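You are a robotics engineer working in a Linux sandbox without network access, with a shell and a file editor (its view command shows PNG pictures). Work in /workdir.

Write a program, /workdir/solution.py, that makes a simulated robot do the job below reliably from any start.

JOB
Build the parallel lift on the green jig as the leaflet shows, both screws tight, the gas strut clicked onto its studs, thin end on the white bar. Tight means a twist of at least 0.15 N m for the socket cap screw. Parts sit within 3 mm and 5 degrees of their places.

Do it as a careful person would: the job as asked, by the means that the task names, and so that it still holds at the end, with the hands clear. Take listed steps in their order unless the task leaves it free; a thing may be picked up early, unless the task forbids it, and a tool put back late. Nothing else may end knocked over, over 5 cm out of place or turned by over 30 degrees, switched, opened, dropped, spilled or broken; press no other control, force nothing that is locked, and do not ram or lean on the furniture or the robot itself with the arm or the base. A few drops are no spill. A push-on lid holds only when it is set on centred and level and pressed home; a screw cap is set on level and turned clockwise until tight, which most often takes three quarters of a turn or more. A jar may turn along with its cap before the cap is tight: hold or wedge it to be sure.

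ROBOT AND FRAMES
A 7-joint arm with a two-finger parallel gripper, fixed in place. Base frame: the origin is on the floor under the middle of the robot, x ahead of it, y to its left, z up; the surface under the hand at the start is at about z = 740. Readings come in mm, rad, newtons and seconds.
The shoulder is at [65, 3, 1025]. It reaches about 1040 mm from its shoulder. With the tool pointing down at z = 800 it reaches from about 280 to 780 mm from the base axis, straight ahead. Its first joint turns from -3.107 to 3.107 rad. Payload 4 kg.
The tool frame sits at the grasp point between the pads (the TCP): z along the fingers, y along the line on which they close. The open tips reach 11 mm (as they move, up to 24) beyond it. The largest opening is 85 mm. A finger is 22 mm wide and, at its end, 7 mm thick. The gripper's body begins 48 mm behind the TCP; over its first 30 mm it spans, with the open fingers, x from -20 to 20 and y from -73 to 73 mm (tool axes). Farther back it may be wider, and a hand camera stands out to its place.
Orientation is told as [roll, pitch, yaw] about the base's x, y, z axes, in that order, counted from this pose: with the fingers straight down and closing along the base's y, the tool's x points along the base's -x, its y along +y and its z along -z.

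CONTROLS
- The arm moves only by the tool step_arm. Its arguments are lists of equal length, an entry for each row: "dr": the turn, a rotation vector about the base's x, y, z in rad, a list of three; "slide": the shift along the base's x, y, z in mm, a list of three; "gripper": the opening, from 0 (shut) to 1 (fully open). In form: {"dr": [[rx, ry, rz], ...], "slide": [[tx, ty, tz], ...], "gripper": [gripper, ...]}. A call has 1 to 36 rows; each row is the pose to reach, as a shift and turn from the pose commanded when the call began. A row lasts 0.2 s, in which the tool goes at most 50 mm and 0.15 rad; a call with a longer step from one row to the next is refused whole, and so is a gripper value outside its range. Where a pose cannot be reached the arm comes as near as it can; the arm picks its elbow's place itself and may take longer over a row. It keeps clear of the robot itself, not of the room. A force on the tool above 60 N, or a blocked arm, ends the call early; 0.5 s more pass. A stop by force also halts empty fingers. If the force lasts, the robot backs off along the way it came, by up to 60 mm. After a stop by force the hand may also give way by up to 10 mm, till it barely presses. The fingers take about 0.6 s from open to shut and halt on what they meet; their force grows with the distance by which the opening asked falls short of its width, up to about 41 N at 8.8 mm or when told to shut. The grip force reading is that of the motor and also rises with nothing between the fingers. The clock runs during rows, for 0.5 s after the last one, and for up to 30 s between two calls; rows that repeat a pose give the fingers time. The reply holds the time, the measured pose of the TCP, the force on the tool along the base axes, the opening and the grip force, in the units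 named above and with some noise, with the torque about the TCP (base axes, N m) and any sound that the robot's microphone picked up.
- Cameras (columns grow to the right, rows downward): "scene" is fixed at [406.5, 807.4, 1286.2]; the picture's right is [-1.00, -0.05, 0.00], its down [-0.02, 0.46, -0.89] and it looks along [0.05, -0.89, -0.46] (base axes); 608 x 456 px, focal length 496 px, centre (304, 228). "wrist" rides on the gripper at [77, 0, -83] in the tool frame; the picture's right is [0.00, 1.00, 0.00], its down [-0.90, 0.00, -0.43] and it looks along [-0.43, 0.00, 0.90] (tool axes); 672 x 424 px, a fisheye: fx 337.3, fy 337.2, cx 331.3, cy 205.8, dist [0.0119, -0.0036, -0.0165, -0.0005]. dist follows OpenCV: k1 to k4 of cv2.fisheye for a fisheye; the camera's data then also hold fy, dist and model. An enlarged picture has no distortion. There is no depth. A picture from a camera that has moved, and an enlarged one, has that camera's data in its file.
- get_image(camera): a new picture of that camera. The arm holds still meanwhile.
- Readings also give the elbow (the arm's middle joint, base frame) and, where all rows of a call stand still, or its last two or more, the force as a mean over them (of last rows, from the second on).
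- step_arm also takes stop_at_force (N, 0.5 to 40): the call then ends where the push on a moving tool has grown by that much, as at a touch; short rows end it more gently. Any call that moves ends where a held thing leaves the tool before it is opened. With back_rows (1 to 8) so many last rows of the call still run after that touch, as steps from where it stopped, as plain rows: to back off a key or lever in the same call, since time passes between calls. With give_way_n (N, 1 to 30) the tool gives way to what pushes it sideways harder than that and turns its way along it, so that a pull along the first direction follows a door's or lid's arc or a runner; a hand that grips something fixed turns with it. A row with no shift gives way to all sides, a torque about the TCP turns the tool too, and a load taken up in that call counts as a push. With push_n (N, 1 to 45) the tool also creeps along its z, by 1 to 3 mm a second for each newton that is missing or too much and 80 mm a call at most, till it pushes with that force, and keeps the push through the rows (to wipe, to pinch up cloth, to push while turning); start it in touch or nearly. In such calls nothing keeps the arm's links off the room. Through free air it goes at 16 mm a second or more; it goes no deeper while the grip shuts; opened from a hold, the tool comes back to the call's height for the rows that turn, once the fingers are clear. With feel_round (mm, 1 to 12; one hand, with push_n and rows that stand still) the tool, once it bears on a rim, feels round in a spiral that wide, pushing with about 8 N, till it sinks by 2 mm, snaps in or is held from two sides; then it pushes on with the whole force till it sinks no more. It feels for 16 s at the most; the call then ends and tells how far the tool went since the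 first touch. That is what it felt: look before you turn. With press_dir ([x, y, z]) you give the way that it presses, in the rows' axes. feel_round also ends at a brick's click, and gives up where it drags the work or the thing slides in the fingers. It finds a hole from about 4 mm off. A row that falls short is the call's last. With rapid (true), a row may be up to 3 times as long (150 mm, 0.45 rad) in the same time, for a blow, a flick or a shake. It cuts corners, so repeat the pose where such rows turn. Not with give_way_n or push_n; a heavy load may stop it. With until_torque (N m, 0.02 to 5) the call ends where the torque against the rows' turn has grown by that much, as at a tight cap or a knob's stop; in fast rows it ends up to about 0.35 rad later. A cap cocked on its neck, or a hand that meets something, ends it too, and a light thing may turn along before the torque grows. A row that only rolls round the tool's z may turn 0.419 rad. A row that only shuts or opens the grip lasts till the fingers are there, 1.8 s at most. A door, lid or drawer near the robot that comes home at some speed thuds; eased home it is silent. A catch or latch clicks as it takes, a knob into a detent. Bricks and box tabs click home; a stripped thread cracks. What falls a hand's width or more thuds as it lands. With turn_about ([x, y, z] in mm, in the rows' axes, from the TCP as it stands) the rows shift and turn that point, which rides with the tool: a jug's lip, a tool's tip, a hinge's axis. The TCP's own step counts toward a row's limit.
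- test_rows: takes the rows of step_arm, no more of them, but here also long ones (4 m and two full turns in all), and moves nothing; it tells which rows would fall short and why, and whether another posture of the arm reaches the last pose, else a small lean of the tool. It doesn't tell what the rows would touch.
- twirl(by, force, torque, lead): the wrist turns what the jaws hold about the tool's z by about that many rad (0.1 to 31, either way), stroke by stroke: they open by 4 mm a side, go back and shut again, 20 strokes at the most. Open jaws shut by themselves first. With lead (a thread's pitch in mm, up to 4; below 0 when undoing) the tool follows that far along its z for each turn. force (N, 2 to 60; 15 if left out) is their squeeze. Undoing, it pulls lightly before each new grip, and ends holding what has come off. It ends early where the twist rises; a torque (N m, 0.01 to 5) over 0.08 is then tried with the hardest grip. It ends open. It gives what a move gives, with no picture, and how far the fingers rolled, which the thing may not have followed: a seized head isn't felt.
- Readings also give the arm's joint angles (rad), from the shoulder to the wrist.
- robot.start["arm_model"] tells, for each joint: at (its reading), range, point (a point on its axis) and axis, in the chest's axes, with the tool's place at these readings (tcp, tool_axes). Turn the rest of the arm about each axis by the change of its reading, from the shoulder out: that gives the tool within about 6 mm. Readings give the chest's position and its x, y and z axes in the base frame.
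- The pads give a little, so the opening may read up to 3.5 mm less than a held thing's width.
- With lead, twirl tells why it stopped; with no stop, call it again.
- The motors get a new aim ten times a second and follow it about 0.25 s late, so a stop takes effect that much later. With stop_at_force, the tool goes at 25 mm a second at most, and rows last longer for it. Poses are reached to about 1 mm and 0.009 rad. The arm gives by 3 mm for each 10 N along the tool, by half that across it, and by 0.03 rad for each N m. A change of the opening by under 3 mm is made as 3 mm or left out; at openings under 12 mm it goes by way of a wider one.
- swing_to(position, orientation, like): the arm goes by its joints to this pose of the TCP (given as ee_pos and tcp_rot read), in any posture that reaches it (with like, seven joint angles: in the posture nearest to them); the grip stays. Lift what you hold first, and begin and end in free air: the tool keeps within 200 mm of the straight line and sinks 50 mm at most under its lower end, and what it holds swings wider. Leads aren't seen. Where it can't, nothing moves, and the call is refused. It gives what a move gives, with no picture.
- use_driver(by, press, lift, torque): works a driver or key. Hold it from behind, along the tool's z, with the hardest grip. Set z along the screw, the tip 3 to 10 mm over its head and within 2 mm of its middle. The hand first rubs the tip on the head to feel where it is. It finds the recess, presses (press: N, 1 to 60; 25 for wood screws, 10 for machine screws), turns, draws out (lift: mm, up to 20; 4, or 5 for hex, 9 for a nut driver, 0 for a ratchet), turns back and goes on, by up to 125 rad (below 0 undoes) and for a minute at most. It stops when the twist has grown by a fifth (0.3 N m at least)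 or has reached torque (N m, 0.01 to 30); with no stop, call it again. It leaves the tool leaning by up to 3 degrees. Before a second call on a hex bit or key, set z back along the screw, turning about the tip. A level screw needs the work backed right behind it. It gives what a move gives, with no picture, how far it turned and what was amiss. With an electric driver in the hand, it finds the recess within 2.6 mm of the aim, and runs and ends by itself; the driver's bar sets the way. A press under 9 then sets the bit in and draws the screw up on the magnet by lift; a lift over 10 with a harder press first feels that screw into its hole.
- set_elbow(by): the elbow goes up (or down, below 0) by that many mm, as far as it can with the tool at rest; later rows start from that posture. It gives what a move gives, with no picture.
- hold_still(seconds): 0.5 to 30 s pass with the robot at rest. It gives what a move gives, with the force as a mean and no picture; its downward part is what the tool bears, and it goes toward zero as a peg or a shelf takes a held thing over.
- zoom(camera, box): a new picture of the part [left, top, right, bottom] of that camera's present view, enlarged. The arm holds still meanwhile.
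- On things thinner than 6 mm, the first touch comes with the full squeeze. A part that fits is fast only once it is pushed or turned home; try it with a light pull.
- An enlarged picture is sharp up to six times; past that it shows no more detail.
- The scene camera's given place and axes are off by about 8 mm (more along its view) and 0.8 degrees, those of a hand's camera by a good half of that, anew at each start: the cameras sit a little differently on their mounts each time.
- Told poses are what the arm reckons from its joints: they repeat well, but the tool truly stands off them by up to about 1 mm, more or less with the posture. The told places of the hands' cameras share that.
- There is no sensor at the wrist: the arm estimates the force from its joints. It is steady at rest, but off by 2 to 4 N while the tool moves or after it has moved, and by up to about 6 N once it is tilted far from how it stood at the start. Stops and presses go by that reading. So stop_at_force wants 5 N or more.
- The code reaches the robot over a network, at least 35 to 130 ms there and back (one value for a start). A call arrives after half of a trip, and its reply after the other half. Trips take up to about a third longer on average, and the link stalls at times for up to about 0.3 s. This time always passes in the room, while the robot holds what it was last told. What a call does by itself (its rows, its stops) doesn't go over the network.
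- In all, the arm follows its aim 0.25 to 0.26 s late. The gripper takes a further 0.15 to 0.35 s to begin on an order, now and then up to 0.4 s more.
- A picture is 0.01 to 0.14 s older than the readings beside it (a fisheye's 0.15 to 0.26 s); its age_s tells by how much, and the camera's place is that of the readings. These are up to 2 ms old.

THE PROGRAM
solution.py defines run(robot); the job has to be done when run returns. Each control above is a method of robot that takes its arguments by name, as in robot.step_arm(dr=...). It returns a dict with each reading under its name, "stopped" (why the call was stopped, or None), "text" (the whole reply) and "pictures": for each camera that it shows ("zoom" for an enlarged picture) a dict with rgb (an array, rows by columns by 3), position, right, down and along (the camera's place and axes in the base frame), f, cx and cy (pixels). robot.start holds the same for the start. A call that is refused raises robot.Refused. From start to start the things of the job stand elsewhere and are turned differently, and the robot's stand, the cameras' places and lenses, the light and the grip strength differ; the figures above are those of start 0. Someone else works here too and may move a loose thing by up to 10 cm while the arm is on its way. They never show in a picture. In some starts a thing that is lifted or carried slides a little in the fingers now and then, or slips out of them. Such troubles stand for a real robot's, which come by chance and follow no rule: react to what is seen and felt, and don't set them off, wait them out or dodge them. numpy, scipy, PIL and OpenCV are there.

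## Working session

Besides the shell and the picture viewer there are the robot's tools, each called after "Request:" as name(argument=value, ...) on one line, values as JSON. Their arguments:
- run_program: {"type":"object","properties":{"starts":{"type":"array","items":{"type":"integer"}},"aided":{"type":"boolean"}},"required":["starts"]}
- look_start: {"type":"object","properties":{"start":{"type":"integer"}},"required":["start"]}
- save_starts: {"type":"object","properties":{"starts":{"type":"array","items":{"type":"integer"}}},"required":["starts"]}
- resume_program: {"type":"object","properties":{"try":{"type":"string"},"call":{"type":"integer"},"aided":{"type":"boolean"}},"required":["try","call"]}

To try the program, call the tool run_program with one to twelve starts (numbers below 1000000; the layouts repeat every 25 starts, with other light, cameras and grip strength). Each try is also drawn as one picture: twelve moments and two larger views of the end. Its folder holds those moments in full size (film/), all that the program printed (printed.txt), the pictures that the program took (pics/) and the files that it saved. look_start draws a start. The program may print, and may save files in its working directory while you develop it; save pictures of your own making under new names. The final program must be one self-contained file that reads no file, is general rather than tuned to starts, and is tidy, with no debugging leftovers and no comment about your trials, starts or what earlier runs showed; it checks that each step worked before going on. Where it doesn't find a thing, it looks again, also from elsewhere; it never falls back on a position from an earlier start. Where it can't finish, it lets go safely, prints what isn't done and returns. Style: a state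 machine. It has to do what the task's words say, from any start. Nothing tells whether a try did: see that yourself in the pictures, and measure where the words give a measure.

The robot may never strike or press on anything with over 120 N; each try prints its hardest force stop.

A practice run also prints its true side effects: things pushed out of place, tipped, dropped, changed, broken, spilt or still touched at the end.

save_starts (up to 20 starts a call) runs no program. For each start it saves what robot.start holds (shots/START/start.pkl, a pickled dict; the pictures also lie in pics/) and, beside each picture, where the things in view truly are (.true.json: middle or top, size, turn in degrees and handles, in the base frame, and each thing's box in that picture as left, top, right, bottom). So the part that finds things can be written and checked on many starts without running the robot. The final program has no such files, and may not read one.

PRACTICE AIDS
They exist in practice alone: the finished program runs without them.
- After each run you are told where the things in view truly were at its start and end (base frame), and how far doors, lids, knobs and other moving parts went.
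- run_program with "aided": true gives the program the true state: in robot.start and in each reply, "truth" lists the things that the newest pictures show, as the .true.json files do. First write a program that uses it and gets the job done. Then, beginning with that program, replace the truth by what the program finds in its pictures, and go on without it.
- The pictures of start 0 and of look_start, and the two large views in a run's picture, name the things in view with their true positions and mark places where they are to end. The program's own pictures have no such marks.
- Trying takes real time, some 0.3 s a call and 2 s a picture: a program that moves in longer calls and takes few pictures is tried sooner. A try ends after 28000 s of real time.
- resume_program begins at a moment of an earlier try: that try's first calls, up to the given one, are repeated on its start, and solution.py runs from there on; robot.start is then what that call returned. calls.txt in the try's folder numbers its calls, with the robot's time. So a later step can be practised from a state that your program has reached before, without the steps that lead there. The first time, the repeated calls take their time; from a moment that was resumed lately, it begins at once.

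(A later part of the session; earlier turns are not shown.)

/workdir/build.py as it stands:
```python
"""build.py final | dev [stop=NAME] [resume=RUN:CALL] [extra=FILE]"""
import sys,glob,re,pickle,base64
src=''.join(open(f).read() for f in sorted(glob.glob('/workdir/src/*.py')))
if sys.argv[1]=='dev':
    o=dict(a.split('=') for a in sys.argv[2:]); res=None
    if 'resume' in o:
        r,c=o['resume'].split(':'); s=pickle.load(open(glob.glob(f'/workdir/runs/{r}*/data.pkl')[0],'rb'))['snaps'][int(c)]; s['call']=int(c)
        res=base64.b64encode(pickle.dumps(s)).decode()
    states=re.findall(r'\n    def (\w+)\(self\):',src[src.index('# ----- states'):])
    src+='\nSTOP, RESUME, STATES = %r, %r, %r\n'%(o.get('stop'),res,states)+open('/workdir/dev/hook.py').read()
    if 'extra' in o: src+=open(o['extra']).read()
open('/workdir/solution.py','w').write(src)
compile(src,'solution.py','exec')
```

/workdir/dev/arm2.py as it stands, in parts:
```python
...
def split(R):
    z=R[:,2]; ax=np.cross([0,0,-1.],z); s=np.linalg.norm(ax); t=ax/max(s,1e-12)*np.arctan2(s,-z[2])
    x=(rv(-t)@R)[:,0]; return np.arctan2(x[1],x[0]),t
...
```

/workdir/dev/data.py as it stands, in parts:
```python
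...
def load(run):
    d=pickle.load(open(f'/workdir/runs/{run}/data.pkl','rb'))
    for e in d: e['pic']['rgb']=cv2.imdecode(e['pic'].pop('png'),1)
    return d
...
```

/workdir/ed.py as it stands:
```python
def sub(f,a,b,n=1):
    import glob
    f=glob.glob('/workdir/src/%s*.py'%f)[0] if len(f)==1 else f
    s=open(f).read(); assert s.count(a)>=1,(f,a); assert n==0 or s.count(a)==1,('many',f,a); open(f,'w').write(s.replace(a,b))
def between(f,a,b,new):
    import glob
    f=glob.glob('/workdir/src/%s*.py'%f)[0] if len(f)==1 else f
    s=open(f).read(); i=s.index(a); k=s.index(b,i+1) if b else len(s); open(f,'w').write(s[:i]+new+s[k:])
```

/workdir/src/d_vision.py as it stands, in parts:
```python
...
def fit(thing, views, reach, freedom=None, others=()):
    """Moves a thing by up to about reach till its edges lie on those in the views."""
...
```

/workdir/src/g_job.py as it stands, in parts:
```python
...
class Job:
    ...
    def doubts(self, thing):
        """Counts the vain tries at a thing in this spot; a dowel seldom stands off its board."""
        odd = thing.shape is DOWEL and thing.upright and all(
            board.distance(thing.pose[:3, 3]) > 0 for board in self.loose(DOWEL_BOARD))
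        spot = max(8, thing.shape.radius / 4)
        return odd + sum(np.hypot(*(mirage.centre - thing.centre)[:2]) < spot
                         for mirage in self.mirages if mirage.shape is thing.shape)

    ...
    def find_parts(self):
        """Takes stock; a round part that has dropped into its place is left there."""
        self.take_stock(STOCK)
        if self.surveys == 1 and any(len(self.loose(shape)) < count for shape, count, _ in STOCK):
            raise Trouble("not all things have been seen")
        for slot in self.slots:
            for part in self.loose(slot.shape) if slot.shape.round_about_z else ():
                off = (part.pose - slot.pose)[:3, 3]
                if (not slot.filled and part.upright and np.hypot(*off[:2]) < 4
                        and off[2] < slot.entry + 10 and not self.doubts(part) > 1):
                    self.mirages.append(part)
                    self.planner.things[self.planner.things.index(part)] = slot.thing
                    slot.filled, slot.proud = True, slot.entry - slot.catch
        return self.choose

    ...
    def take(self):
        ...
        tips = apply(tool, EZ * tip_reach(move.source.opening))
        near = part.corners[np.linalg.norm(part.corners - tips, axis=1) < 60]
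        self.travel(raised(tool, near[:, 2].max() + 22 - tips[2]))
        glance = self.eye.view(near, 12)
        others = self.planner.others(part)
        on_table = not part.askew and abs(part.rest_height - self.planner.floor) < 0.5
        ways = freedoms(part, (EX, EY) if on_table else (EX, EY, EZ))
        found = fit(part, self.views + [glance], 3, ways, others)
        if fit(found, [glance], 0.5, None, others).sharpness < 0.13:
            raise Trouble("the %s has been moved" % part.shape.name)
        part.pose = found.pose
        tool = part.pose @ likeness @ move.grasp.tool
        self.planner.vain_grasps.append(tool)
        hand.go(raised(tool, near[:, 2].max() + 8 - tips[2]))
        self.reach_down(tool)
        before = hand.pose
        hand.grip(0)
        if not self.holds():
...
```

```bash
cd /workdir; python - <<'EOF'
from ed import *
sub('g','''        if fit(found, [glance], 0.5, None, others).sharpness < 0.13:
''','''        check = fit(found, [glance], 0.5, None, others)
        if check.sharpness < (0.09 if self.troubles or check.score > 0.5 else 0.13):
''')
EOF
for r in 130 112; do L=runs/056_start$r/log.txt; n=$(grep -n "force" $L | grep -v stop_at_force | head -1 | cut -d: -f1); awk -v n=$n 'NR<n && /^==/ {s=$0} END{print s}' $L; sed -n $((n-12)),$((n+6))p $L | cut -c1-95,135-260; done
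```

```text
== press_home bush 3 after call 546
   #557 step_arm n1  pos [ 603.3 -224.9  821.3] F [ 0.3 -0.3 19.2] w 13.6 j [-0.33  0.86  0.12 
   #558 step_arm n1  pos [ 603.3 -224.9  821.3] F [-1.1  0.  22.8] w 13.6 j [-0.33  0.86  0.12 
   #559 step_arm n1  pos [ 603.1 -224.9  819.2] F [ 0.7 -0.5 23.2] w 13.6 j [-0.33  0.86  0.12 
   #560 step_arm n1  pos [ 603.2 -225.   816.9] F [ 0.8 -0.5 23.6] w 13.6 j [-0.33  0.87  0.12 
   #561 step_arm n1  pos [ 603.2 -224.9  814. ] F [ 0.6 -0.2 23. ] w 13.6 j [-0.33  0.87  0.12 
   #562 step_arm n1  pos [ 603.2 -225.   811.6] F [ 0.   0.  23.3] w 13.6 j [-0.33  0.87  0.12 
   #563 step_arm n1  pos [ 603.3 -224.9  809.9] F [-0.5  0.1 24.5] w 13.6 j [-0.33  0.88  0.12 
   #564 step_arm n1  pos [ 603.3 -224.9  809.9] F [-2.   0.7 28.8] w 13.6 j [-0.34  0.88  0.12 
   #565 step_arm n1  pos [ 603.3 -224.8  809.9] F [-3.3  0.8 33.3] w 13.6 j [-0.33  0.88  0.12 
   #566 step_arm n1  pos [ 603.3 -224.8  809.9] F [-4.2  1.1 36.2] w 14.0 j [-0.33  0.88  0.12 
   #567 step_arm n1  pos [ 603.2 -224.9  809.9] F [-4.5  1.8 39.1] w 14.0 j [-0.34  0.87  0.12 
   #568 step_arm n1  pos [ 603.2 -224.8  809.9] F [-5.1  1.8 43.2] w 14.0 j [-0.33  0.87  0.12 
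   #569 step_arm n1  pos [ 603.3 -224.9  810. ] F [-1.7 -0.6  4.1] w 9.9 j [-0.33  0.88  0.12  1: the force on the tool passed its limit at 60 N (the readings are from after the stop); the commanded pose is now the measur
      TEXT 01, 0.0001, 1.0]] | stops so far: 1, the hardest at 60 N | stopped in row 1: the for (the readings are from after the stop); the commanded pose is now the measured one
   #570 step_arm n1  pos [ 603.7 -225.3  810. ] F [ 0.6 -1.9  2.4] w 13.6 j [-0.33  0.87  0.12 
   #571 step_arm n2  pos [ 602.9 -224.5  809.5] F [ 0.  -1.4  0.4] w 19.6 j [-0.33  0.87  0.12 
   #572 step_arm n1  pos [ 602.8 -224.7  821.9] F [ 0.8 -1.3 -0.5] w 19.6 j [-0.33  0.85  0.12 
   PUSHED proud 0.31
== choose bush 3 after call 572
== press_home dowel 3 after call 170
   #181 step_arm n1  pos [ 652.9 -275.5  827.9] F [ 0.6 -0.1 14.3] w 0.0 j [-0.51  1.02 -0.19  
   #182 step_arm n1  pos [ 653.  -275.4  827.7] F [ 1.1 -0.6 17.6] w 0.0 j [-0.51  1.02 -0.19  
   #183 step_arm n1  pos [ 651.7 -275.5  825.6] F [ 1.5 -0.3 18.3] w 0.0 j [-0.51  1.02 -0.19  
   #184 step_arm n1  pos [ 652.8 -275.3  825.3] F [ 0.3 -0.2 21.1] w 0.0 j [-0.51  1.02 -0.19  
   #185 step_arm n1  pos [ 652.7 -275.4  825.2] F [ 0.4  0.  24.3] w 0.0 j [-0.51  1.02 -0.19  
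   #186 step_arm n1  pos [ 652.7 -275.4  825.1] F [-0.3 -0.3 26.9] w 0.0 j [-0.51  1.02 -0.19  
   #187 step_arm n1  pos [ 652.6 -275.5  824.9] F [-1.2 -0.1 29.6] w 0.0 j [-0.51  1.02 -0.19  
   #188 step_arm n1  pos [ 652.1 -275.3  823.7] F [-1.6  0.9 32.4] w 0.0 j [-0.51  1.02 -0.19  
   #189 step_arm n1  pos [ 652.1 -275.3  823.6] F [-2.3  1.2 34.8] w 0.0 j [-0.52  1.01 -0.19  
   #190 step_arm n1  pos [ 652.  -275.2  823.4] F [-3.5  1.8 37.6] w 0.0 j [-0.52  1.01 -0.19  
   #191 step_arm n1  pos [ 651.9 -275.1  823.2] F [-4.8  1.5 41.4] w 0.0 j [-0.51  1.01 -0.19  
   #192 step_arm n1  pos [ 651.8 -275.1  822.9] F [-4.3  1.6 43.7] w 0.0 j [-0.52  1.01 -0.19  
   #193 step_arm n1  pos [ 652.4 -275.1  822.2] F [ 0.2 -0.7  0.7] w 0.0 j [-0.51  1.01 -0.18  1: the force on the tool passed its limit at 60 N (the readings are from after the stop); the commanded pose is now the measur
      TEXT 0.0, 1.0]] | stops so far: 1, the hardest at 60 N | stopped in row 1: the force on teadings are from after the stop); the commanded pose is now the measured one
   #194 step_arm n1  pos [ 652.2 -275.1  822.2] F [ 2.7 -0.9 -0.5] w 0.0 j [-0.51  1.01 -0.19  
   #195 step_arm n1  pos [ 651.4 -274.7  832.8] F [-0.3 -0.3 -2.9] w 0.0 j [-0.51  1.   -0.19  
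   PUSHED proud 0.26
== choose dowel 3 after call 195
   move dowel [506.3  108.82 769.34] final cost 0.0+0.0+0.0 open 24 24 from [459.39   0.24 794..5  798.24   0.11   0.    -0.  ]
```

```bash
cd /workdir; L=runs/051_start21/log.txt; n=$(grep -n "!! lay_down" $L | head -1 | cut -d: -f1); sed -n $((n-14)),$((n+16))p $L | cut -c1-200; grep -l "== put_away" runs/*/log.txt; cat dev/miss.py dev/screwlog.py
```

```text
   #1484 step_arm n5  pos [ 507.1 -187.   839.8] F [ 0.8 -1.1  1. ] w 26.9 j2 -0.04  
      SCREW ap screw off slot [-0.4   0.88  7.76] yaw -93.0 tilt 0 {}
   #1485 step_arm n8 {'stop_at_force': 8.0} pos [ 507.8 -187.1  823.1] F [-0.8 -1.7  0.6] w 26.9 j2 -0.04  
      SCREW ap screw off slot [-0.4   0.88  7.76] yaw -93.0 tilt 0 {}
   #1486 step_arm n2  pos [ 507.3 -186.9  823.2] F [-2.1 -1.6  0.4] w 13.1 j2 -0.04  
      SCREW ap screw off slot [-0.4   0.88  7.76] yaw -93.0 tilt 0 {}
   #1487 step_arm n1  pos [ 507.4 -186.7  823.5] F [  5.6  -5.7 -30.9] w 13.1 j2 -0.03  
      HELD socket cap screw at [507.0, -174.0, 795.0] in tool [-0.88  0.14  0.44] yaw -93.0 tilt 0 belief tilt 3
      SCREW ap screw off slot [-0.4   0.88  7.76] yaw -93.0 tilt 0 {}
== lay_down screw 2 after call 1487
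   #1488 step_arm n20  pos [ 513.5 -189.8  872.5] F [ 0.   0.  -1.4] w 0.0 j2 -0.01 stopped in row 3: the held thing left the tool; the commanded pose is now the measured one 
      TEXT 0]] | stopped in row 3: the held thing left the tool; the commanded pose is now the measured one
      HELD socket cap screw at [507.0, -174.0, 795.0] in tool [ 9.07  6.18 48.22] yaw -95.0 tilt 0 belief tilt 4
      SCREW ap screw off slot [-0.4   0.88  7.76] yaw -95.0 tilt 0 {}
!! lay_down Trouble('the arm did not get where it was sent (stopped in row 3: the held thing left the tool; the commanded pose is now the measured one)')
== recover screw 2 after call 1488
== survey screw 2 after call 1488
   #1489 step_arm n15  pos [ 221.1 -324.2  995.6] F [ 0.5 -0.4 -0.9] w 85.1 j2 0.09  
      SCREW ap screw off slot [-0.4   0.88  7.76] yaw -95.0 tilt 0 {}
   #1490 zoom pic84
   #1491 step_arm n10  pos [ 351.8 -215.   994.9] F [-1.2  0.3  0.4] w 85.1 j2 -0.13  
      SCREW ap screw off slot [-0.4   0.88  7.76] yaw -95.0 tilt 0 {}
   #1492 zoom pic85
   #1493 step_arm n10  pos [417.5 -57.6 995. ] F [-0.5 -0.6  0.2] w 85.1 j2 -0.35  
      SCREW ap screw off slot [-0.4   0.88  7.76] yaw -95.0 tilt 0 {}
   #1494 zoom pic86
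   #1495 step_arm n10  pos [403.6 112.3 995.4] F [ 0.2 -1.5 -0.5] w 85.1 j2 -0.56  
      SCREW ap screw off slot [-0.4   0.88  7.76] yaw -95.0 tilt 0 {}
   #1496 zoom pic87
   #1497 step_arm n10  pos [314.9 257.1 995.8] F [ 0.2 -1.8  0.8] w 85.1 j2 -0.78  
      SCREW ap screw off slot [-0.4   0.88  7.76] yaw -95.0 tilt 0 {}
runs/042_start58/log.txt
runs/051_start21/log.txt
runs/052_start21/log.txt
# practice only: spoils the aim of first insertions
SPOILT = set()
_insert = Job.insert
def insert(j):
    DICE = np.random.default_rng(int(abs(j.hand.force.sum()) * 1000) + j.robot.n)
    if j.slot.name not in SPOILT and DICE.random() < 0.7:
        SPOILT.add(j.slot.name)
        d = DICE.uniform(1.5, 3.0) * level(DICE.uniform(0, 7))
        j.move.target.at = shifted(j.move.target.at, d); log('   SPOILT', j.slot.name, d)
    return _insert(j)
Job.insert = insert
_ga = Proxy.__getattr__
def _ga2(s, name):
    call = _ga(s, name)
    def c2(**kw):
        o = call(**kw); j = JOB and JOB[0]
        if j and j.slot and j.slot.shape is SCREW and o.get('truth') and 'ee_pos' in o:
            for t in o['truth']:
                if 'cap screw' in t['name'] and np.linalg.norm(t['centre'] - j.slot.thing.centre) < 60:
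                    log('      SCREW', t['name'][-8:], 'off slot', t['centre'] - j.slot.thing.centre, 'yaw', t['yaw'], 'tilt', t['tilt'], {k: v for k, v in t.items() if k in ('top',)})
        return o
    return c2
Proxy.__getattr__ = _ga2
_tighten, BAD = Job.tighten, [0]
def tighten(j):
    try: return _tighten(j)
    except Trouble:
        BAD[0] += 1
        if BAD[0] >= 9: return None
        raise
Job.tighten = tighten
```

```bash
cd /workdir; python - <<'EOF'
from ed import *
sub('g','''                if (not slot.filled and part.upright and np.hypot(*off[:2]) < 4
                        and off[2] < slot.entry + 10 and not self.doubts(part) > 1):
''','''                trusted = self.doubts(part) < 2 or self.troubles % 2
                if (trusted and not slot.filled and part.upright and np.hypot(*off[:2]) < 4
                        and off[2] < slot.entry + 10):
''')
EOF
cd dev; cat t46.py | head -40
```

```text
"""offline: the whole chain of ways for both screws"""
from t23 import *
import time
def put(h,T,w): h.pose=T; h.joints=h.posture(T)[0]; h.opening=h.asked_opening=w
def chain(j):
    h=j.hand; out=[]
    for _ in range(3):
        m=j.plan()
        if not m: return 'NONE'
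        if m.final: break
        m.thing.pose=m.target.at; out.append(m.grasp.use)
    j.move=m; T=m.source.at@m.grasp.tool; U=m.target.at@m.grasp.tool
    out.append('%.1f+%.1f+%.1f p %.2f l %.2f h %.1f q %s'%(m.grasp.cost,m.source.cost,m.target.cost,np.arccos(-T[2,2]),np.arccos(-U[2,2]),m.target.at[2,3]-j.slot.pose[2,3],h.posture(U)[0][3:].round(1)))
    j.planner.things.remove(m.thing); j.load=Thing(SCREW,inverse(m.grasp.tool)); put(h,raised(T,16),12.8)
    pts=apply(j.slot.host.pose,j.slot.ring.points); V=None
    for k,tool in enumerate(itertools.islice(j.planner.vantages(pts,U[:3,:3],190,12.8,j.load,j.eye.lens,-EZ),12)):
        if j.way_to(tool): V=tool; break
    if V is None: return out+['NO VANTAGE']
    ray=unit(apply(V,CAMERA_MOUNT[:3,3])-pts.mean(0))
    out.append('look k%d turn %.2f ray %.2f'%(k,angle_between(V,U),ray[2])); put(h,V,12.8)
    above=raised(U,24-(m.target.at[2,3]-j.slot.pose[2,3])); st=j.way_to(above)
    if not st: return out+['NO WAY IN']
    out.append('st %d'%len(st))
    j.load=None; put(h,raised(U,20),27); j.planner.things.append(j.slot.thing); j.slot.filled=True
    tool=j.planner.poke(apply(j.slot.pose,EZ*29),0,26); h.asked_opening=40
    if not j.way_to(raised(tool,14)): out.append('NO WAY OUT')
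    return out
for r in sys.argv[1:]:
    D=data(r)
    for c,s in sorted(D['snaps'].items()):
        nd=[k for k,x in enumerate(s['slots']) if not x['done']]
        if not nd or nd[0] not in (12,13) or s['slots'][nd[0]]['filled'] or s['slots'][nd[0]].get('picks',0): continue
        j,_=job(r,c); t=time.time()
        print(r[4:],j.slot.name[-1],'r%.0f'%j.hand.polar(j.slot.pose)[0],*np.atleast_1d(chain(j)),'%.0fs'%(time.time()-t),flush=True)
```

```bash
cd /workdir/dev; sed -e 's/^    above=raised(U,24.*$/    j.put_away(); m2=j.move; j.load.pose=pose(apply(j.load.pose,EZ*24),rot(EY*TURN))@pose(-apply(j.load.pose,EZ*24))@j.load.pose; tool=m2.target.at@inverse(j.load.pose); return [mv(m2), "way",bool(j.way_to(raised(tool,12))), "low %.1f"%(j.planner.lowest(tool,12.8,None)-j.planner.floor)]/' -e 's/^import time/import time; TURN=0.23/' t46.py > t52.py; timeout 500 python t52.py 056_start130 056_start110 056_start111 056_start112 053_start46
```

```text
Traceback (most recent call last):
  File "/workdir/dev/t52.py", line 34, in <module>
    print(r[4:],j.slot.name[-1],'r%.0f'%j.hand.polar(j.slot.pose)[0],*np.atleast_1d(chain(j)),'%.0fs'%(time.time()-t),flush=True)
                                                                      ~~~~~~~~~~~~~^^^^^^^^^^
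    result = asanyarray(arys[0])
ValueError: setting an array element with a sequence. The requested array has an inhomogeneous shape after 1 dimensions. The detected shape was (4,) + inhomogeneous part.
```

```bash
cd /workdir/dev; sed -i 's/return \[mv(m2),/return [str(mv(m2)),/' t52.py; timeout 550 python t52.py 056_start130 056_start110 056_start111 056_start112 053_start46
```

```text
start130 1 r574 ('place', 13, 'stage', '0.0+0.1+0.1', array([ 513.75, -422.72,  745.41])) way True low -2.4 11s
start130 2 r545 ('place', 13, 'stage', '0.4+2.4+0.8', array([ 736.57, -180.06,  745.41])) way True low -2.0 3s
start110 1 r578 ('place', 13, 'stage', '0.0+0.2+0.1', array([ 667.9 , -256.92,  745.26])) way True low -2.4 5s
start110 2 r526 ('place', 13, 'stage', '0.9+0.5+0.4', array([ 420.24, -215.84,  745.26])) way True low -1.6 2s
start111 1 r599 ('place', 13, 'stage', '0.0+0.6+0.1', array([ 425.06, -450.5 ,  745.61])) way True low -2.4 4s
start111 2 r653 ('place', 13, 'stage', '0.4+1.4+0.5', array([ 425.06, -450.5 ,  745.61])) way True low -2.0 2s
start112 1 r624 ('place', 13, 'stage', '0.0+0.4+0.1', array([ 469.82, -286.53,  745.4 ])) way True low -2.4 4s
start112 2 r612 ('place', 13, 'stage', '0.9+1.2+0.7', array([ 694.7 , -380.56,  745.4 ])) way True low -1.6 3s
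start46 1 r528 ('place', 13, 'stage', '0.0+0.0+0.1', array([ 648.44, -298.9 ,  745.41])) way True low -2.4 5s
start46 2 r480 ('place', 13, 'stage', '0.9+1.6+0.4', array([ 385.93, -195.37,  745.41])) way True low -1.6 4s
```

```bash
cd /workdir; python build.py final; cp solution.py /tmp/final_v3.py; cp -r src /tmp/src_ctx11_b; awk 'length>100' solution.py | wc -l; python - <<'EOF'
import ast,re,collections
s=open('/workdir/solution.py').read(); t=ast.parse(s)
names=set()
for n in ast.walk(t):
    if isinstance(n,(ast.FunctionDef,ast.ClassDef)): names.add(n.name)
    if isinstance(n,ast.Name) and isinstance(n.ctx,ast.Store): names.add(n.id)
    if isinstance(n,ast.Attribute) and isinstance(n.ctx,ast.Store): names.add(n.attr)
print([n for n in names if len(re.findall(r'\b%s\b'%n,s))<2])
print(re.findall(r'open\(|pickle|truth|print\(.*',s))
EOF
wc -l solution.py
```

```text
0
[]
['print("%s: %s" % (state.__name__, trouble))', 'print("The lift is built.")', 'print("Not done: " + (", ".join(slot.name for slot in self.slots if not slot.done)']
2383 solution.py
```

Request:
run_program(starts=[114,115,116,117,118,119])

```text
start 114: the program ran to its end; ended at 1508 s after 873 calls; force stops 0; side effects: none; picture: runs/057_start114/film.png
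truly, at the start (base frame, mm): ground pivot dowel middle [497.0, 376.0, 769.0], turned -85.0 degrees; flanged bush middle [553.0, 381.0, 756.0], turned -85.0 degrees; ground pivot dowel middle [502.0, 327.0, 769.0], turned -85.0 degrees; flanged bush middle [630.0, 174.0, 753.0], turned 14.0 degrees; ground pivot dowel middle [506.0, 277.0, 769.0], turned -85.0 degrees; flanged bush middle [503.0, 150.0, 753.0], turned 97.0 degrees; ground pivot dowel middle [511.0, 227.0, 769.0], turned -85.0 degrees; flanged bush middle [791.0, 291.0, 753.0], turned 47.0 degrees; plain lift bar middle [511.0, -46.0, 750.0], turned 92.0 degrees; studded lift bar middle [682.0, 349.0, 760.0], turned -85.0 degrees; lift side plate middle [623.0, -333.0, 760.0], turned -5.0 degrees; lift side plate middle [695.0, -338.0, 760.0], turned -5.0 degrees; socket cap screw middle [455.0, -235.0, 745.0], turned -109.0 degrees; socket cap screw middle [461.0, -358.0, 745.0], turned 175.0 degrees; short gas strut middle [869.0, -294.0, 749.0], turned 32.0 degrees; pin and bush board middle [532.0, 304.0, 747.0], turned -85.0 degrees
truly, at the end (base frame, mm): ground pivot dowel middle [778.0, 74.0, 773.0], turned -128.0 degrees; ground pivot dowel middle [702.0, -174.0, 773.0], turned -152.0 degrees; ground pivot dowel middle [612.0, -174.0, 773.0], turned -128.0 degrees; ground pivot dowel middle [688.0, 74.0, 773.0], turned -107.0 degrees; plain lift bar middle [650.0, -50.0, 770.0], turned -107.0 degrees; studded lift bar middle [740.0, -50.0, 780.0], turned -107.0 degrees; lift side plate middle [733.0, 74.0, 790.0], turned 90.0 degrees; lift side plate middle [656.0, -174.0, 790.0], turned 90.0 degrees; socket cap screw middle [733.0, 74.0, 788.0], turned 111.0 degrees; socket cap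 screw middle [657.0, -174.0, 788.0], turned 75.0 degrees; short gas strut middle [718.0, -45.0, 800.0], turned -90.0 degrees; t-handle hex key middle [538.0, -419.0, 795.0], turned -91.0 degrees; screw and key board middle [539.0, -369.0, 751.0], turned -91.0 degrees
The lift is built.

start 115: the program ran to its end; ended at 1389 s after 831 calls; force stops 0; side effects: none; picture: runs/057_start115/film.png
truly, at the start (base frame, mm): ground pivot dowel middle [456.0, 443.0, 769.0], turned -95.0 degrees; flanged bush middle [494.0, 222.0, 753.0], turned -156.0 degrees; ground pivot dowel middle [452.0, 393.0, 769.0], turned -95.0 degrees; flanged bush middle [666.0, 229.0, 753.0], turned -40.0 degrees; ground pivot dowel middle [448.0, 344.0, 769.0], turned -95.0 degrees; flanged bush middle [379.0, 315.0, 753.0], turned -107.0 degrees; ground pivot dowel middle [444.0, 294.0, 769.0], turned -95.0 degrees; flanged bush middle [610.0, 209.0, 753.0], turned 8.0 degrees; plain lift bar middle [416.0, 21.0, 750.0], turned -102.0 degrees; studded lift bar middle [652.0, 417.0, 760.0], turned 67.0 degrees; lift side plate middle [539.0, -300.0, 760.0], turned 0.0 degrees; lift side plate middle [611.0, -300.0, 760.0], turned 0.0 degrees; socket cap screw middle [833.0, -306.0, 745.0], turned 35.0 degrees; socket cap screw middle [484.0, -222.0, 745.0], turned 135.0 degrees; short gas strut middle [687.0, -294.0, 749.0], turned -84.0 degrees; t-handle hex key middle [428.0, -419.0, 795.0], turned -97.0 degrees
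truly, at the end (base frame, mm): ground pivot dowel middle [588.0, 124.0, 773.0], turned -118.0 degrees; ground pivot dowel middle [678.0, 124.0, 773.0], turned -118.0 degrees; ground pivot dowel middle [602.0, -125.0, 773.0], turned -164.0 degrees; ground pivot dowel middle [512.0, -125.0, 773.0], turned -163.0 degrees; plain lift bar middle [550.0, 0.0, 770.0], turned -107.0 degrees; studded lift bar middle [640.0, 0.0, 780.0], turned -107.0 degrees; lift side plate middle [633.0, 125.0, 790.0], turned 90.0 degrees; lift side plate middle [557.0, -125.0, 790.0], turned 90.0 degrees; socket cap screw middle [557.0, -124.0, 788.0], turned -113.0 degrees; socket cap screw middle [633.0, 124.0, 788.0], turned 122.0 degrees; short gas strut middle [618.0, 5.0, 800.0], turned -90.0 degrees; side plate rest middle [575.0, -300.0, 748.0], turned -90.0 degrees
The lift is built.

start 116: the program ran to its end; ended at 1651 s after 976 calls; force stops 0; side effects: none; picture: runs/057_start116/film.png
truly, at the start (base frame, mm): ground pivot dowel middle [504.0, 294.0, 769.0], turned -90.0 degrees; flanged bush middle [691.0, 223.0, 753.0], turned 101.0 degrees; ground pivot dowel middle [503.0, 244.0, 769.0], turned -90.0 degrees; flanged bush middle [435.0, 313.0, 753.0], turned 166.0 degrees; ground pivot dowel middle [503.0, 194.0, 769.0], turned -90.0 degrees; flanged bush middle [728.0, 57.0, 753.0], turned 82.0 degrees; ground pivot dowel middle [503.0, 144.0, 769.0], turned -90.0 degrees; flanged bush middle [494.0, 17.0, 753.0], turned 68.0 degrees; plain lift bar middle [448.0, -161.0, 750.0], turned -96.0 degrees; studded lift bar middle [624.0, 183.0, 760.0], turned -92.0 degrees; lift side plate middle [589.0, -450.0, 760.0], turned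 0.0 degrees; lift side plate middle [661.0, -450.0, 760.0], turned 0.0 degrees; socket cap screw middle [514.0, -50.0, 745.0], turned -63.0 degrees; socket cap screw middle [474.0, -343.0, 745.0], turned 169.0 degrees; short gas strut middle [870.0, -377.0, 749.0], turned 70.0 degrees; pin and bush board middle [531.0, 218.0, 747.0], turned -90.0 degrees
truly, at the end (base frame, mm): ground pivot dowel middle [562.0, -275.0, 773.0], turned -135.0 degrees; flanged bush middle [638.0, -26.0, 773.0], turned 78.0 degrees; ground pivot dowel middle [652.0, -274.0, 773.0], turned -135.0 degrees; ground pivot dowel middle [728.0, -26.0, 773.0], turned -112.0 degrees; ground pivot dowel middle [638.0, -26.0, 773.0], turned -112.0 degrees; plain lift bar middle [600.0, -150.0, 770.0], turned 73.0 degrees; studded lift bar middle [690.0, -150.0, 780.0], turned -107.0 degrees; lift side plate middle [683.0, -26.0, 790.0], turned 90.0 degrees; lift side plate middle [607.0, -274.0, 790.0], turned 90.0 degrees; socket cap screw middle [607.0, -274.0, 788.0], turned -169.0 degrees; socket cap screw middle [683.0, -26.0, 788.0], turned 127.0 degrees; short gas strut middle [668.0, -145.0, 800.0], turned -90.0 degrees; pin and bush board middle [531.0, 218.0, 747.0], turned -90.0 degrees
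inspect: the white bar is not where it was seen
The lift is built.

start 117: the program ran to its end; ended at 1393 s after 838 calls; force stops 0; side effects: none; picture: runs/057_start117/film.png
truly, at the start (base frame, mm): ground pivot dowel middle [387.0, 370.0, 769.0], turned -90.0 degrees; flanged bush middle [362.0, 82.0, 753.0], turned -93.0 degrees; ground pivot dowel middle [387.0, 320.0, 769.0], turned -90.0 degrees; flanged bush middle [623.0, 164.0, 753.0], turned 36.0 degrees; ground pivot dowel middle [387.0, 270.0, 769.0], turned -90.0 degrees; flanged bush middle [337.0, 281.0, 753.0], turned -163.0 degrees; ground pivot dowel middle [387.0, 220.0, 769.0], turned -90.0 degrees; flanged bush middle [335.0, 368.0, 753.0], turned 92.0 degrees; plain lift bar middle [372.0, -111.0, 750.0], turned -85.0 degrees; studded lift bar middle [620.0, 332.0, 760.0], turned 123.0 degrees; lift side plate middle [465.0, -377.0, 760.0], turned 2.0 degrees; lift side plate middle [537.0, -374.0, 760.0], turned 2.0 degrees; socket cap screw middle [696.0, -159.0, 745.0], turned 10.0 degrees; socket cap screw middle [491.0, -235.0, 745.0], turned 173.0 degrees; short gas strut middle [714.0, -390.0, 749.0], turned -80.0 degrees; pin and bush board middle [415.0, 295.0, 747.0], turned -90.0 degrees
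truly, at the end (base frame, mm): ground pivot dowel middle [538.0, 75.0, 773.0], turned -135.0 degrees; ground pivot dowel middle [628.0, 75.0, 773.0], turned -134.0 degrees; ground pivot dowel middle [552.0, -174.0, 773.0], turned -157.0 degrees; ground pivot dowel middle [462.0, -174.0, 773.0], turned -158.0 degrees; plain lift bar middle [500.0, -50.0, 770.0], turned 73.0 degrees; studded lift bar middle [590.0, -50.0, 780.0], turned -107.0 degrees; lift side plate middle [507.0, -174.0, 790.0], turned 90.0 degrees; lift side plate middle [583.0, 75.0, 790.0], turned 90.0 degrees; socket cap screw middle [507.0, -174.0, 788.0], turned 89.0 degrees; socket cap screw middle [583.0, 74.0, 788.0], turned 120.0 degrees; short gas strut middle [568.0, -45.0, 800.0], turned -90.0 degrees; lift leaflet middle [843.0, 14.0, 873.0], turned -92.0 degrees; side plate rest middle [501.0, -375.0, 748.0], turned -88.0 degrees
The lift is built.

start 118: the program ran to its end; ended at 1723 s after 1066 calls; force stops 0; side effects: none; picture: runs/057_start118/film.png
truly, at the start (base frame, mm): ground pivot dowel middle [527.0, 347.0, 769.0], turned -87.0 degrees; flanged bush middle [540.0, 139.0, 753.0], turned -16.0 degrees; ground pivot dowel middle [530.0, 297.0, 769.0], turned -87.0 degrees; flanged bush middle [476.0, 8.0, 753.0], turned -68.0 degrees; ground pivot dowel middle [533.0, 247.0, 769.0], turned -87.0 degrees; flanged bush middle [636.0, 123.0, 753.0], turned -93.0 degrees; ground pivot dowel middle [535.0, 197.0, 769.0], turned -87.0 degrees; flanged bush middle [770.0, 120.0, 753.0], turned 79.0 degrees; plain lift bar middle [529.0, -50.0, 750.0], turned 88.0 degrees; studded lift bar middle [687.0, 211.0, 760.0], turned 88.0 degrees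; lift side plate middle [639.0, -400.0, 760.0], turned 0.0 degrees; lift side plate middle [711.0, -400.0, 760.0], turned 0.0 degrees; socket cap screw middle [594.0, -438.0, 745.0], turned 62.0 degrees; socket cap screw middle [786.0, -356.0, 745.0], turned -115.0 degrees; short gas strut middle [896.0, -376.0, 749.0], turned 126.0 degrees; t-handle hex key middle [519.0, -490.0, 795.0], turned -86.0 degrees
truly, at the end (base frame, mm): ground pivot dowel middle [702.0, -224.0, 773.0], turned -154.0 degrees; ground pivot dowel middle [612.0, -224.0, 773.0], turned -131.0 degrees; ground pivot dowel middle [778.0, 25.0, 773.0], turned -104.0 degrees; ground pivot dowel middle [688.0, 24.0, 773.0], turned -109.0 degrees; plain lift bar middle [650.0, -100.0, 770.0], turned -107.0 degrees; studded lift bar middle [740.0, -100.0, 780.0], turned -107.0 degrees; lift side plate middle [733.0, 24.0, 790.0], turned 90.0 degrees; lift side plate middle [657.0, -224.0, 790.0], turned 90.0 degrees; socket cap screw middle [733.0, 24.0, 788.0], turned 76.0 degrees; socket cap screw middle [657.0, -224.0, 788.0], turned -128.0 degrees; short gas strut middle [718.0, -95.0, 800.0], turned -90.0 degrees
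take: the bush has been moved
lay_down: the arm did not get where it was sent (stopped in row 4: the held thing left the tool; the commanded pose is now the measured one)
The lift is built.

start 119: the program ran to its end; ended at 2136 s after 1167 calls; force stops 0; side effects: none; picture: runs/057_start119/film.png
truly, at the start (base frame, mm): ground pivot dowel middle [487.0, 420.0, 769.0], turned -90.0 degrees; flanged bush middle [644.0, 349.0, 753.0], turned 41.0 degrees; ground pivot dowel middle [487.0, 370.0, 769.0], turned -90.0 degrees; flanged bush middle [659.0, 538.0, 753.0], turned -26.0 degrees; ground pivot dowel middle [487.0, 320.0, 769.0], turned -90.0 degrees; flanged bush middle [566.0, 564.0, 753.0], turned -117.0 degrees; ground pivot dowel middle [487.0, 270.0, 769.0], turned -90.0 degrees; flanged bush middle [416.0, 380.0, 753.0], turned -147.0 degrees; plain lift bar middle [469.0, 17.0, 750.0], turned -88.0 degrees; studded lift bar middle [618.0, 205.0, 760.0], turned 3.0 degrees; lift side plate middle [571.0, -285.0, 760.0], turned -1.0 degrees; lift side plate middle [643.0, -287.0, 760.0], turned -1.0 degrees; socket cap screw middle [483.0, -171.0, 745.0], turned -77.0 degrees; socket cap screw middle [428.0, -378.0, 745.0], turned 150.0 degrees; short gas strut middle [729.0, -284.0, 749.0], turned -63.0 degrees; pin and bush board middle [515.0, 345.0, 747.0], turned -90.0 degrees
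truly, at the end (base frame, mm): plain lift bar middle [600.0, 0.0, 770.0], turned -107.0 degrees; studded lift bar middle [690.0, 0.0, 780.0], turned -107.0 degrees; lift side plate middle [683.0, 124.0, 790.0], turned 90.0 degrees; lift side plate middle [606.0, -124.0, 790.0], turned 90.0 degrees; socket cap screw middle [683.0, 124.0, 788.0], turned 87.0 degrees; socket cap screw middle [444.0, -380.0, 745.0], turned 22.0 degrees; short gas strut middle [729.0, -284.0, 749.0], turned -63.0 degrees; pin and bush board middle [515.0, 345.0, 747.0], turned -90.0 degrees
take: the white bar has been moved
aim: the arm did not get where it was sent (stopped in row 7: the held thing left the tool; the commanded pose is now the measured one)
take: the fingers did not get the screw
take: the arm did not get where it was sent (stopped in row 8: the held thing left the tool; the commanded pose is now the measured one)
inspect: the screw cannot be reached
inspect: the screw cannot be reached
inspect: the screw is not where it was seen
inspect: the screw cannot be reached
inspect: the screw cannot be reached
inspect: the screw is not where it was seen
inspect: the screw is not where it was seen
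Not done: screw 2, strut
```

```bash
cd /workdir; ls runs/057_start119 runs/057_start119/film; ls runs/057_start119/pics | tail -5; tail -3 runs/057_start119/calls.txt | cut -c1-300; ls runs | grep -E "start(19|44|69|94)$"
```

```text
runs/057_start119:
calls.txt
film
film.png
pics
printed.txt
solution.py

runs/057_start119/film:
00_0s.png
01_54s.png
02_134s.png
03_206s.png
04_316s.png
05_483s.png
06_671s.png
07_893s.png
08_1100s.png
09_1408s.png
10_1733s.png
11_2136s.png
994_zoom.png
997_zoom.json
997_zoom.png
999_zoom.json
999_zoom.png
1165 2134.9 s step_arm
1166 2135.0 s zoom
1167 2136.4 s step_arm
034_start19
037_start44
053_start69
```

View /workdir/runs/057_start119/film.png

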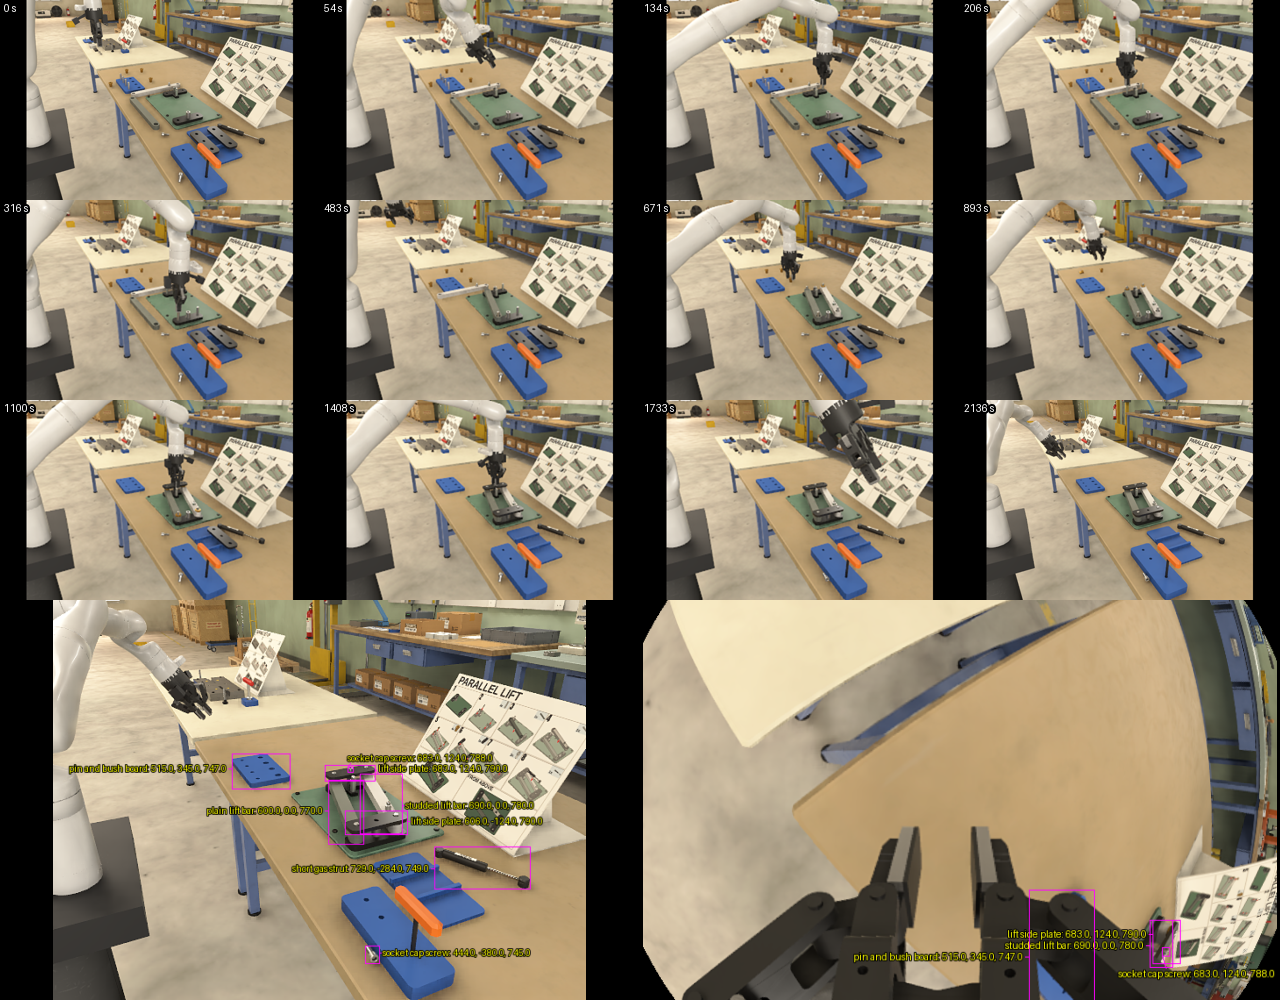

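```bash
cd /workdir; python - <<'EOF'
import json,glob,numpy as np,re
out=[]
for f in sorted(glob.glob('runs/057_start119/pics/*_zoom.json'),key=lambda f:int(f.split('/')[-1].split('_')[0])):
    n=int(f.split('/')[-1].split('_')[0]); c=json.load(open(f))
    if n>780 and c['position'][2]<1050: out.append((n,np.round(c['position']).astype(int).tolist(),np.round(c['along'],2).tolist()))
for o in out: print(*o)
EOF
grep -n "twirl" runs/057_start119/calls.txt | head; grep -A3 "== choose\|== inspect" runs/053_start69/log.txt | grep "move screw" | cut -c1-220; cat mont.py
```

```text
813 [568, -335, 1005] [0.01, 0.43, -0.9]
815 [567, -363, 888] [0.01, 0.43, -0.9]
821 [697, 86, 970] [-0.43, -0.0, -0.9]
822 [696, 86, 970] [-0.43, -0.0, -0.9]
858 [641, -337, 1005] [0.01, 0.43, -0.9]
860 [640, -365, 888] [0.01, 0.43, -0.9]
866 [622, -125, 975] [-0.43, -0.0, -0.9]
867 [622, -125, 975] [-0.43, -0.0, -0.9]
906 [494, -175, 945] [-0.41, 0.14, -0.9]
908 [542, -192, 882] [-0.4, 0.14, -0.9]
925 [484, -159, 945] [-0.0, -0.43, -0.9]
927 [480, -89, 882] [0.02, -0.43, -0.9]
935 [627, 258, 915] [0.31, -0.76, -0.57]
936 [627, 258, 915] [0.31, -0.76, -0.57]
978 [431, -375, 946] [-0.19, 0.16, -0.97]
981 [463, -410, 895] [-0.18, 0.16, -0.97]
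1010 [427, -385, 945] [-0.19, 0.15, -0.97]
1012 [354, -459, 917] [0.27, 0.46, -0.85]
1014 [504, -315, 916] [-0.47, -0.25, -0.84]
1016 [470, -420, 894] [-0.2, 0.14, -0.97]
1045 [444, -388, 946] [-0.1, 0.1, -0.99]
1047 [372, -462, 916] [0.26, 0.46, -0.85]
1049 [519, -315, 916] [-0.47, -0.26, -0.84]
1074 [885, 160, 937] [-0.14, -0.02, -0.99]
1076 [881, 187, 929] [-0.06, -0.53, -0.84]
1100 [714, 614, 963] [0.11, 0.1, -0.99]
1102 [766, 546, 940] [-0.15, 0.57, -0.81]
1104 [649, 670, 939] [0.55, -0.19, -0.81]
1130 [813, -364, 975] [-0.14, 0.05, -0.99]
1132 [790, -363, 912] [0.04, 0.53, -0.84]
1158 [443, -386, 947] [0.36, 0.0, -0.93]
1160 [373, -462, 917] [0.26, 0.47, -0.84]
1162 [519, -315, 918] [-0.46, -0.26, -0.85]
1166 [446, -387, 946] [-0.11, 0.1, -0.99]
1168 [372, -462, 916] [0.27, 0.47, -0.84]
1170 [519, -314, 916] [-0.47, -0.26, -0.84]
1195 [390, -95, 942] [0.06, 0.53, -0.84]
1197 [382, -160, 916] [-0.06, 0.53, -0.84]
1199 [415, 47, 916] [-0.22, -0.49, -0.84]
1228 [517, 702, 950] [0.02, 0.05, -1.0]
1230 [590, 621, 919] [-0.52, 0.16, -0.84]
1232 [415, 735, 920] [0.36, -0.41, -0.84]
900:900 1337.3 s twirl
901:901 1408.1 s twirl
902:902 1455.4 s twirl
   move screw [ 482.89 -170.99  745.15] stage cost 0.0+0.0+4.8 open 27 27 from [442.07  -0.39 764.93   0.06  -0.     0.  ] to [454.64  -0.37 764.93  -1.2   -0.    -0.  ]
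   move screw [ 483.59 -179.03  745.15] final cost 0.0+0.4+4.2 open 27 27 from [454.64  -0.37 764.93   1.94  -0.    -0.  ] to [631.93   0.22 809.73  -1.4   -1.4   -0.24]
   move screw [ 483.67 -178.94  745.15] final cost 0.0+0.4+4.2 open 27 27 from [454.71  -0.37 764.93   1.95   0.     0.  ] to [632.79   0.23 809.73  -1.4   -1.4   -0.24]
   move screw [ 427.98 -377.54  745.15] stage cost 2.0+1.9+6.2 open 33.0 42 from [516.71  -0.8  765.83   0.08   0.02  -0.2 ] to [653.26  -0.67 765.83  -0.9   -0.16  -0.12]
   move screw [ 424.64 -386.2   745.15] stage cost 2.0+3.5+6.2 open 42 42 from [520.72  -0.82 765.83   0.14   0.03  -0.2 ] to [653.26  -0.67 765.83  -0.9   -0.16  -0.12]
   move screw [ 573.1  -414.9   745.15] final cost 0.4+0.4+4.8 open 27 27 from [672.24  -0.67 766.07   0.67  -0.07   0.09] to [551.06  -0.25 811.29   1.04   1.12  -0.66]
   move screw [ 572.9  -414.94  745.15] final cost 0.4+0.4+4.8 open 27 27 from [672.01  -0.67 766.07   0.67  -0.07   0.09] to [549.78  -0.25 811.29   1.04   1.12  -0.66]
import sys
from PIL import Image, ImageDraw
def mont(files,out,cols=3,scale=1.0,crop=None):
    ims=[Image.open(f).convert('RGB') for f in files]
    if crop: ims=[i.crop(crop) for i in ims]
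    ims=[i.resize((int(i.width*scale),int(i.height*scale)),Image.LANCZOS) for i in ims]
    w=max(i.width for i in ims);h=max(i.height for i in ims)
    rows=(len(ims)+cols-1)//cols
    M=Image.new('RGB',(w*cols,h*rows))
    for k,i in enumerate(ims):
        M.paste(i,((k%cols)*w,(k//cols)*h)); ImageDraw.Draw(M).text(((k%cols)*w+3,(k//cols)*h+3),files[k][-34:],fill=(255,0,255))
    M.save(out)
if __name__=='__main__':
    mont(sys.argv[4:],sys.argv[1],int(sys.argv[2]),float(sys.argv[3]))
```

```bash
cd /workdir; P=runs/057_start119/pics; python mont.py /tmp/a.png 3 0.6 $P/978_zoom.png $P/981_zoom.png $P/1010_zoom.png $P/1016_zoom.png $P/1045_zoom.png $P/1047_zoom.png; grep -n "" runs/057_start119/calls.txt | sed -n '925,1030p' | awk '{print $1,$2,$4}' | tr '\n' ';' | cut -c1-2500
```

```text
925:925 1490.4 step_arm;926:926 1491.7 step_arm;927:927 1494.1 step_arm;928:928 1494.2 zoom;929:929 1496.8 step_arm;930:930 1496.8 zoom;931:931 1499.4 step_arm;932:932 1499.5 zoom;933:933 1502.1 step_arm;934:934 1502.2 zoom;935:935 1504.8 step_arm;936:936 1507.6 swing_to;937:937 1507.7 zoom;938:938 1510.5 step_arm;939:939 1510.6 zoom;940:940 1513.4 step_arm;941:941 1513.5 zoom;942:942 1516.3 step_arm;943:943 1516.4 zoom;944:944 1519.2 step_arm;945:945 1519.2 zoom;946:946 1522.0 step_arm;947:947 1522.1 zoom;948:948 1534.5 set_elbow;949:949 1540.5 step_arm;950:950 1540.6 zoom;951:951 1543.8 step_arm;952:952 1543.9 zoom;953:953 1548.0 step_arm;954:954 1548.0 zoom;955:955 1555.0 step_arm;956:956 1555.1 zoom;957:957 1556.8 step_arm;958:958 1559.2 step_arm;959:959 1560.5 step_arm;960:960 1561.3 step_arm;961:961 1563.3 step_arm;962:962 1564.2 step_arm;963:963 1567.0 step_arm;964:964 1567.1 zoom;965:965 1569.7 step_arm;966:966 1569.8 zoom;967:967 1572.4 step_arm;968:968 1572.4 zoom;969:969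 1575.0 step_arm;970:970 1575.1 zoom;971:971 1577.7 step_arm;972:972 1577.7 zoom;973:973 1580.5 step_arm;974:974 1580.6 zoom;975:975 1583.4 step_arm;976:976 1583.5 zoom;977:977 1586.3 step_arm;978:978 1586.3 zoom;979:979 1589.1 step_arm;980:980 1589.2 zoom;981:981 1592.0 step_arm;982:982 1592.1 zoom;983:983 1613.7 step_arm;984:984 1613.8 zoom;985:985 1617.0 step_arm;986:986 1617.1 zoom;987:987 1621.1 step_arm;988:988 1621.2 zoom;989:989 1629.8 step_arm;990:990 1630.9 set_elbow;991:991 1633.9 step_arm;992:992 1633.9 zoom;993:993 1636.5 step_arm;994:994 1636.6 zoom;995:995 1639.2 step_arm;996:996 1639.2 zoom;997:997 1641.8 step_arm;998:998 1641.9 zoom;999:999 1644.5 step_arm;1000:1000 1644.6 zoom;1001:1001 1647.4 step_arm;1002:1002 1647.4 zoom;1003:1003 1650.2 step_arm;1004:1004 1650.3 zoom;1005:1005 1653.1 step_arm;1006:1006 1653.2 zoom;1007:1007 1656.0 step_arm;1008:1008 1656.0 zoom;1009:1009 1658.9 step_arm;1010:1010 1658.9 zoom;1011:1011 1694.7 step_arm;1012:1012 1694.7 zoom;1013:1013 1698.2 step_arm;1014:1014 1698.3 zoom;1015:1015 1702.2 step_arm;1016:1016 1707.8 step_arm;1017:1017 1707.8 zoom;1018:1018 1710.4 step_arm;1019:1019 1710.5 zoom;1020:1020 1713.1 step_arm;1021:1021 1713.1 zoom;1022:1022 1715.7 step_arm;1023:1023 1715.8 zoom;1024:1024 1718.4 step_arm;1025:1025 1718.4 zoom;1026:1026 1721.3 step_arm;1027:1027 1721.3 zoom;1028:1028 1724.1 step_arm;1029:1029 1724.2 zoom;1030:1030 1727.0 step_arm;
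```

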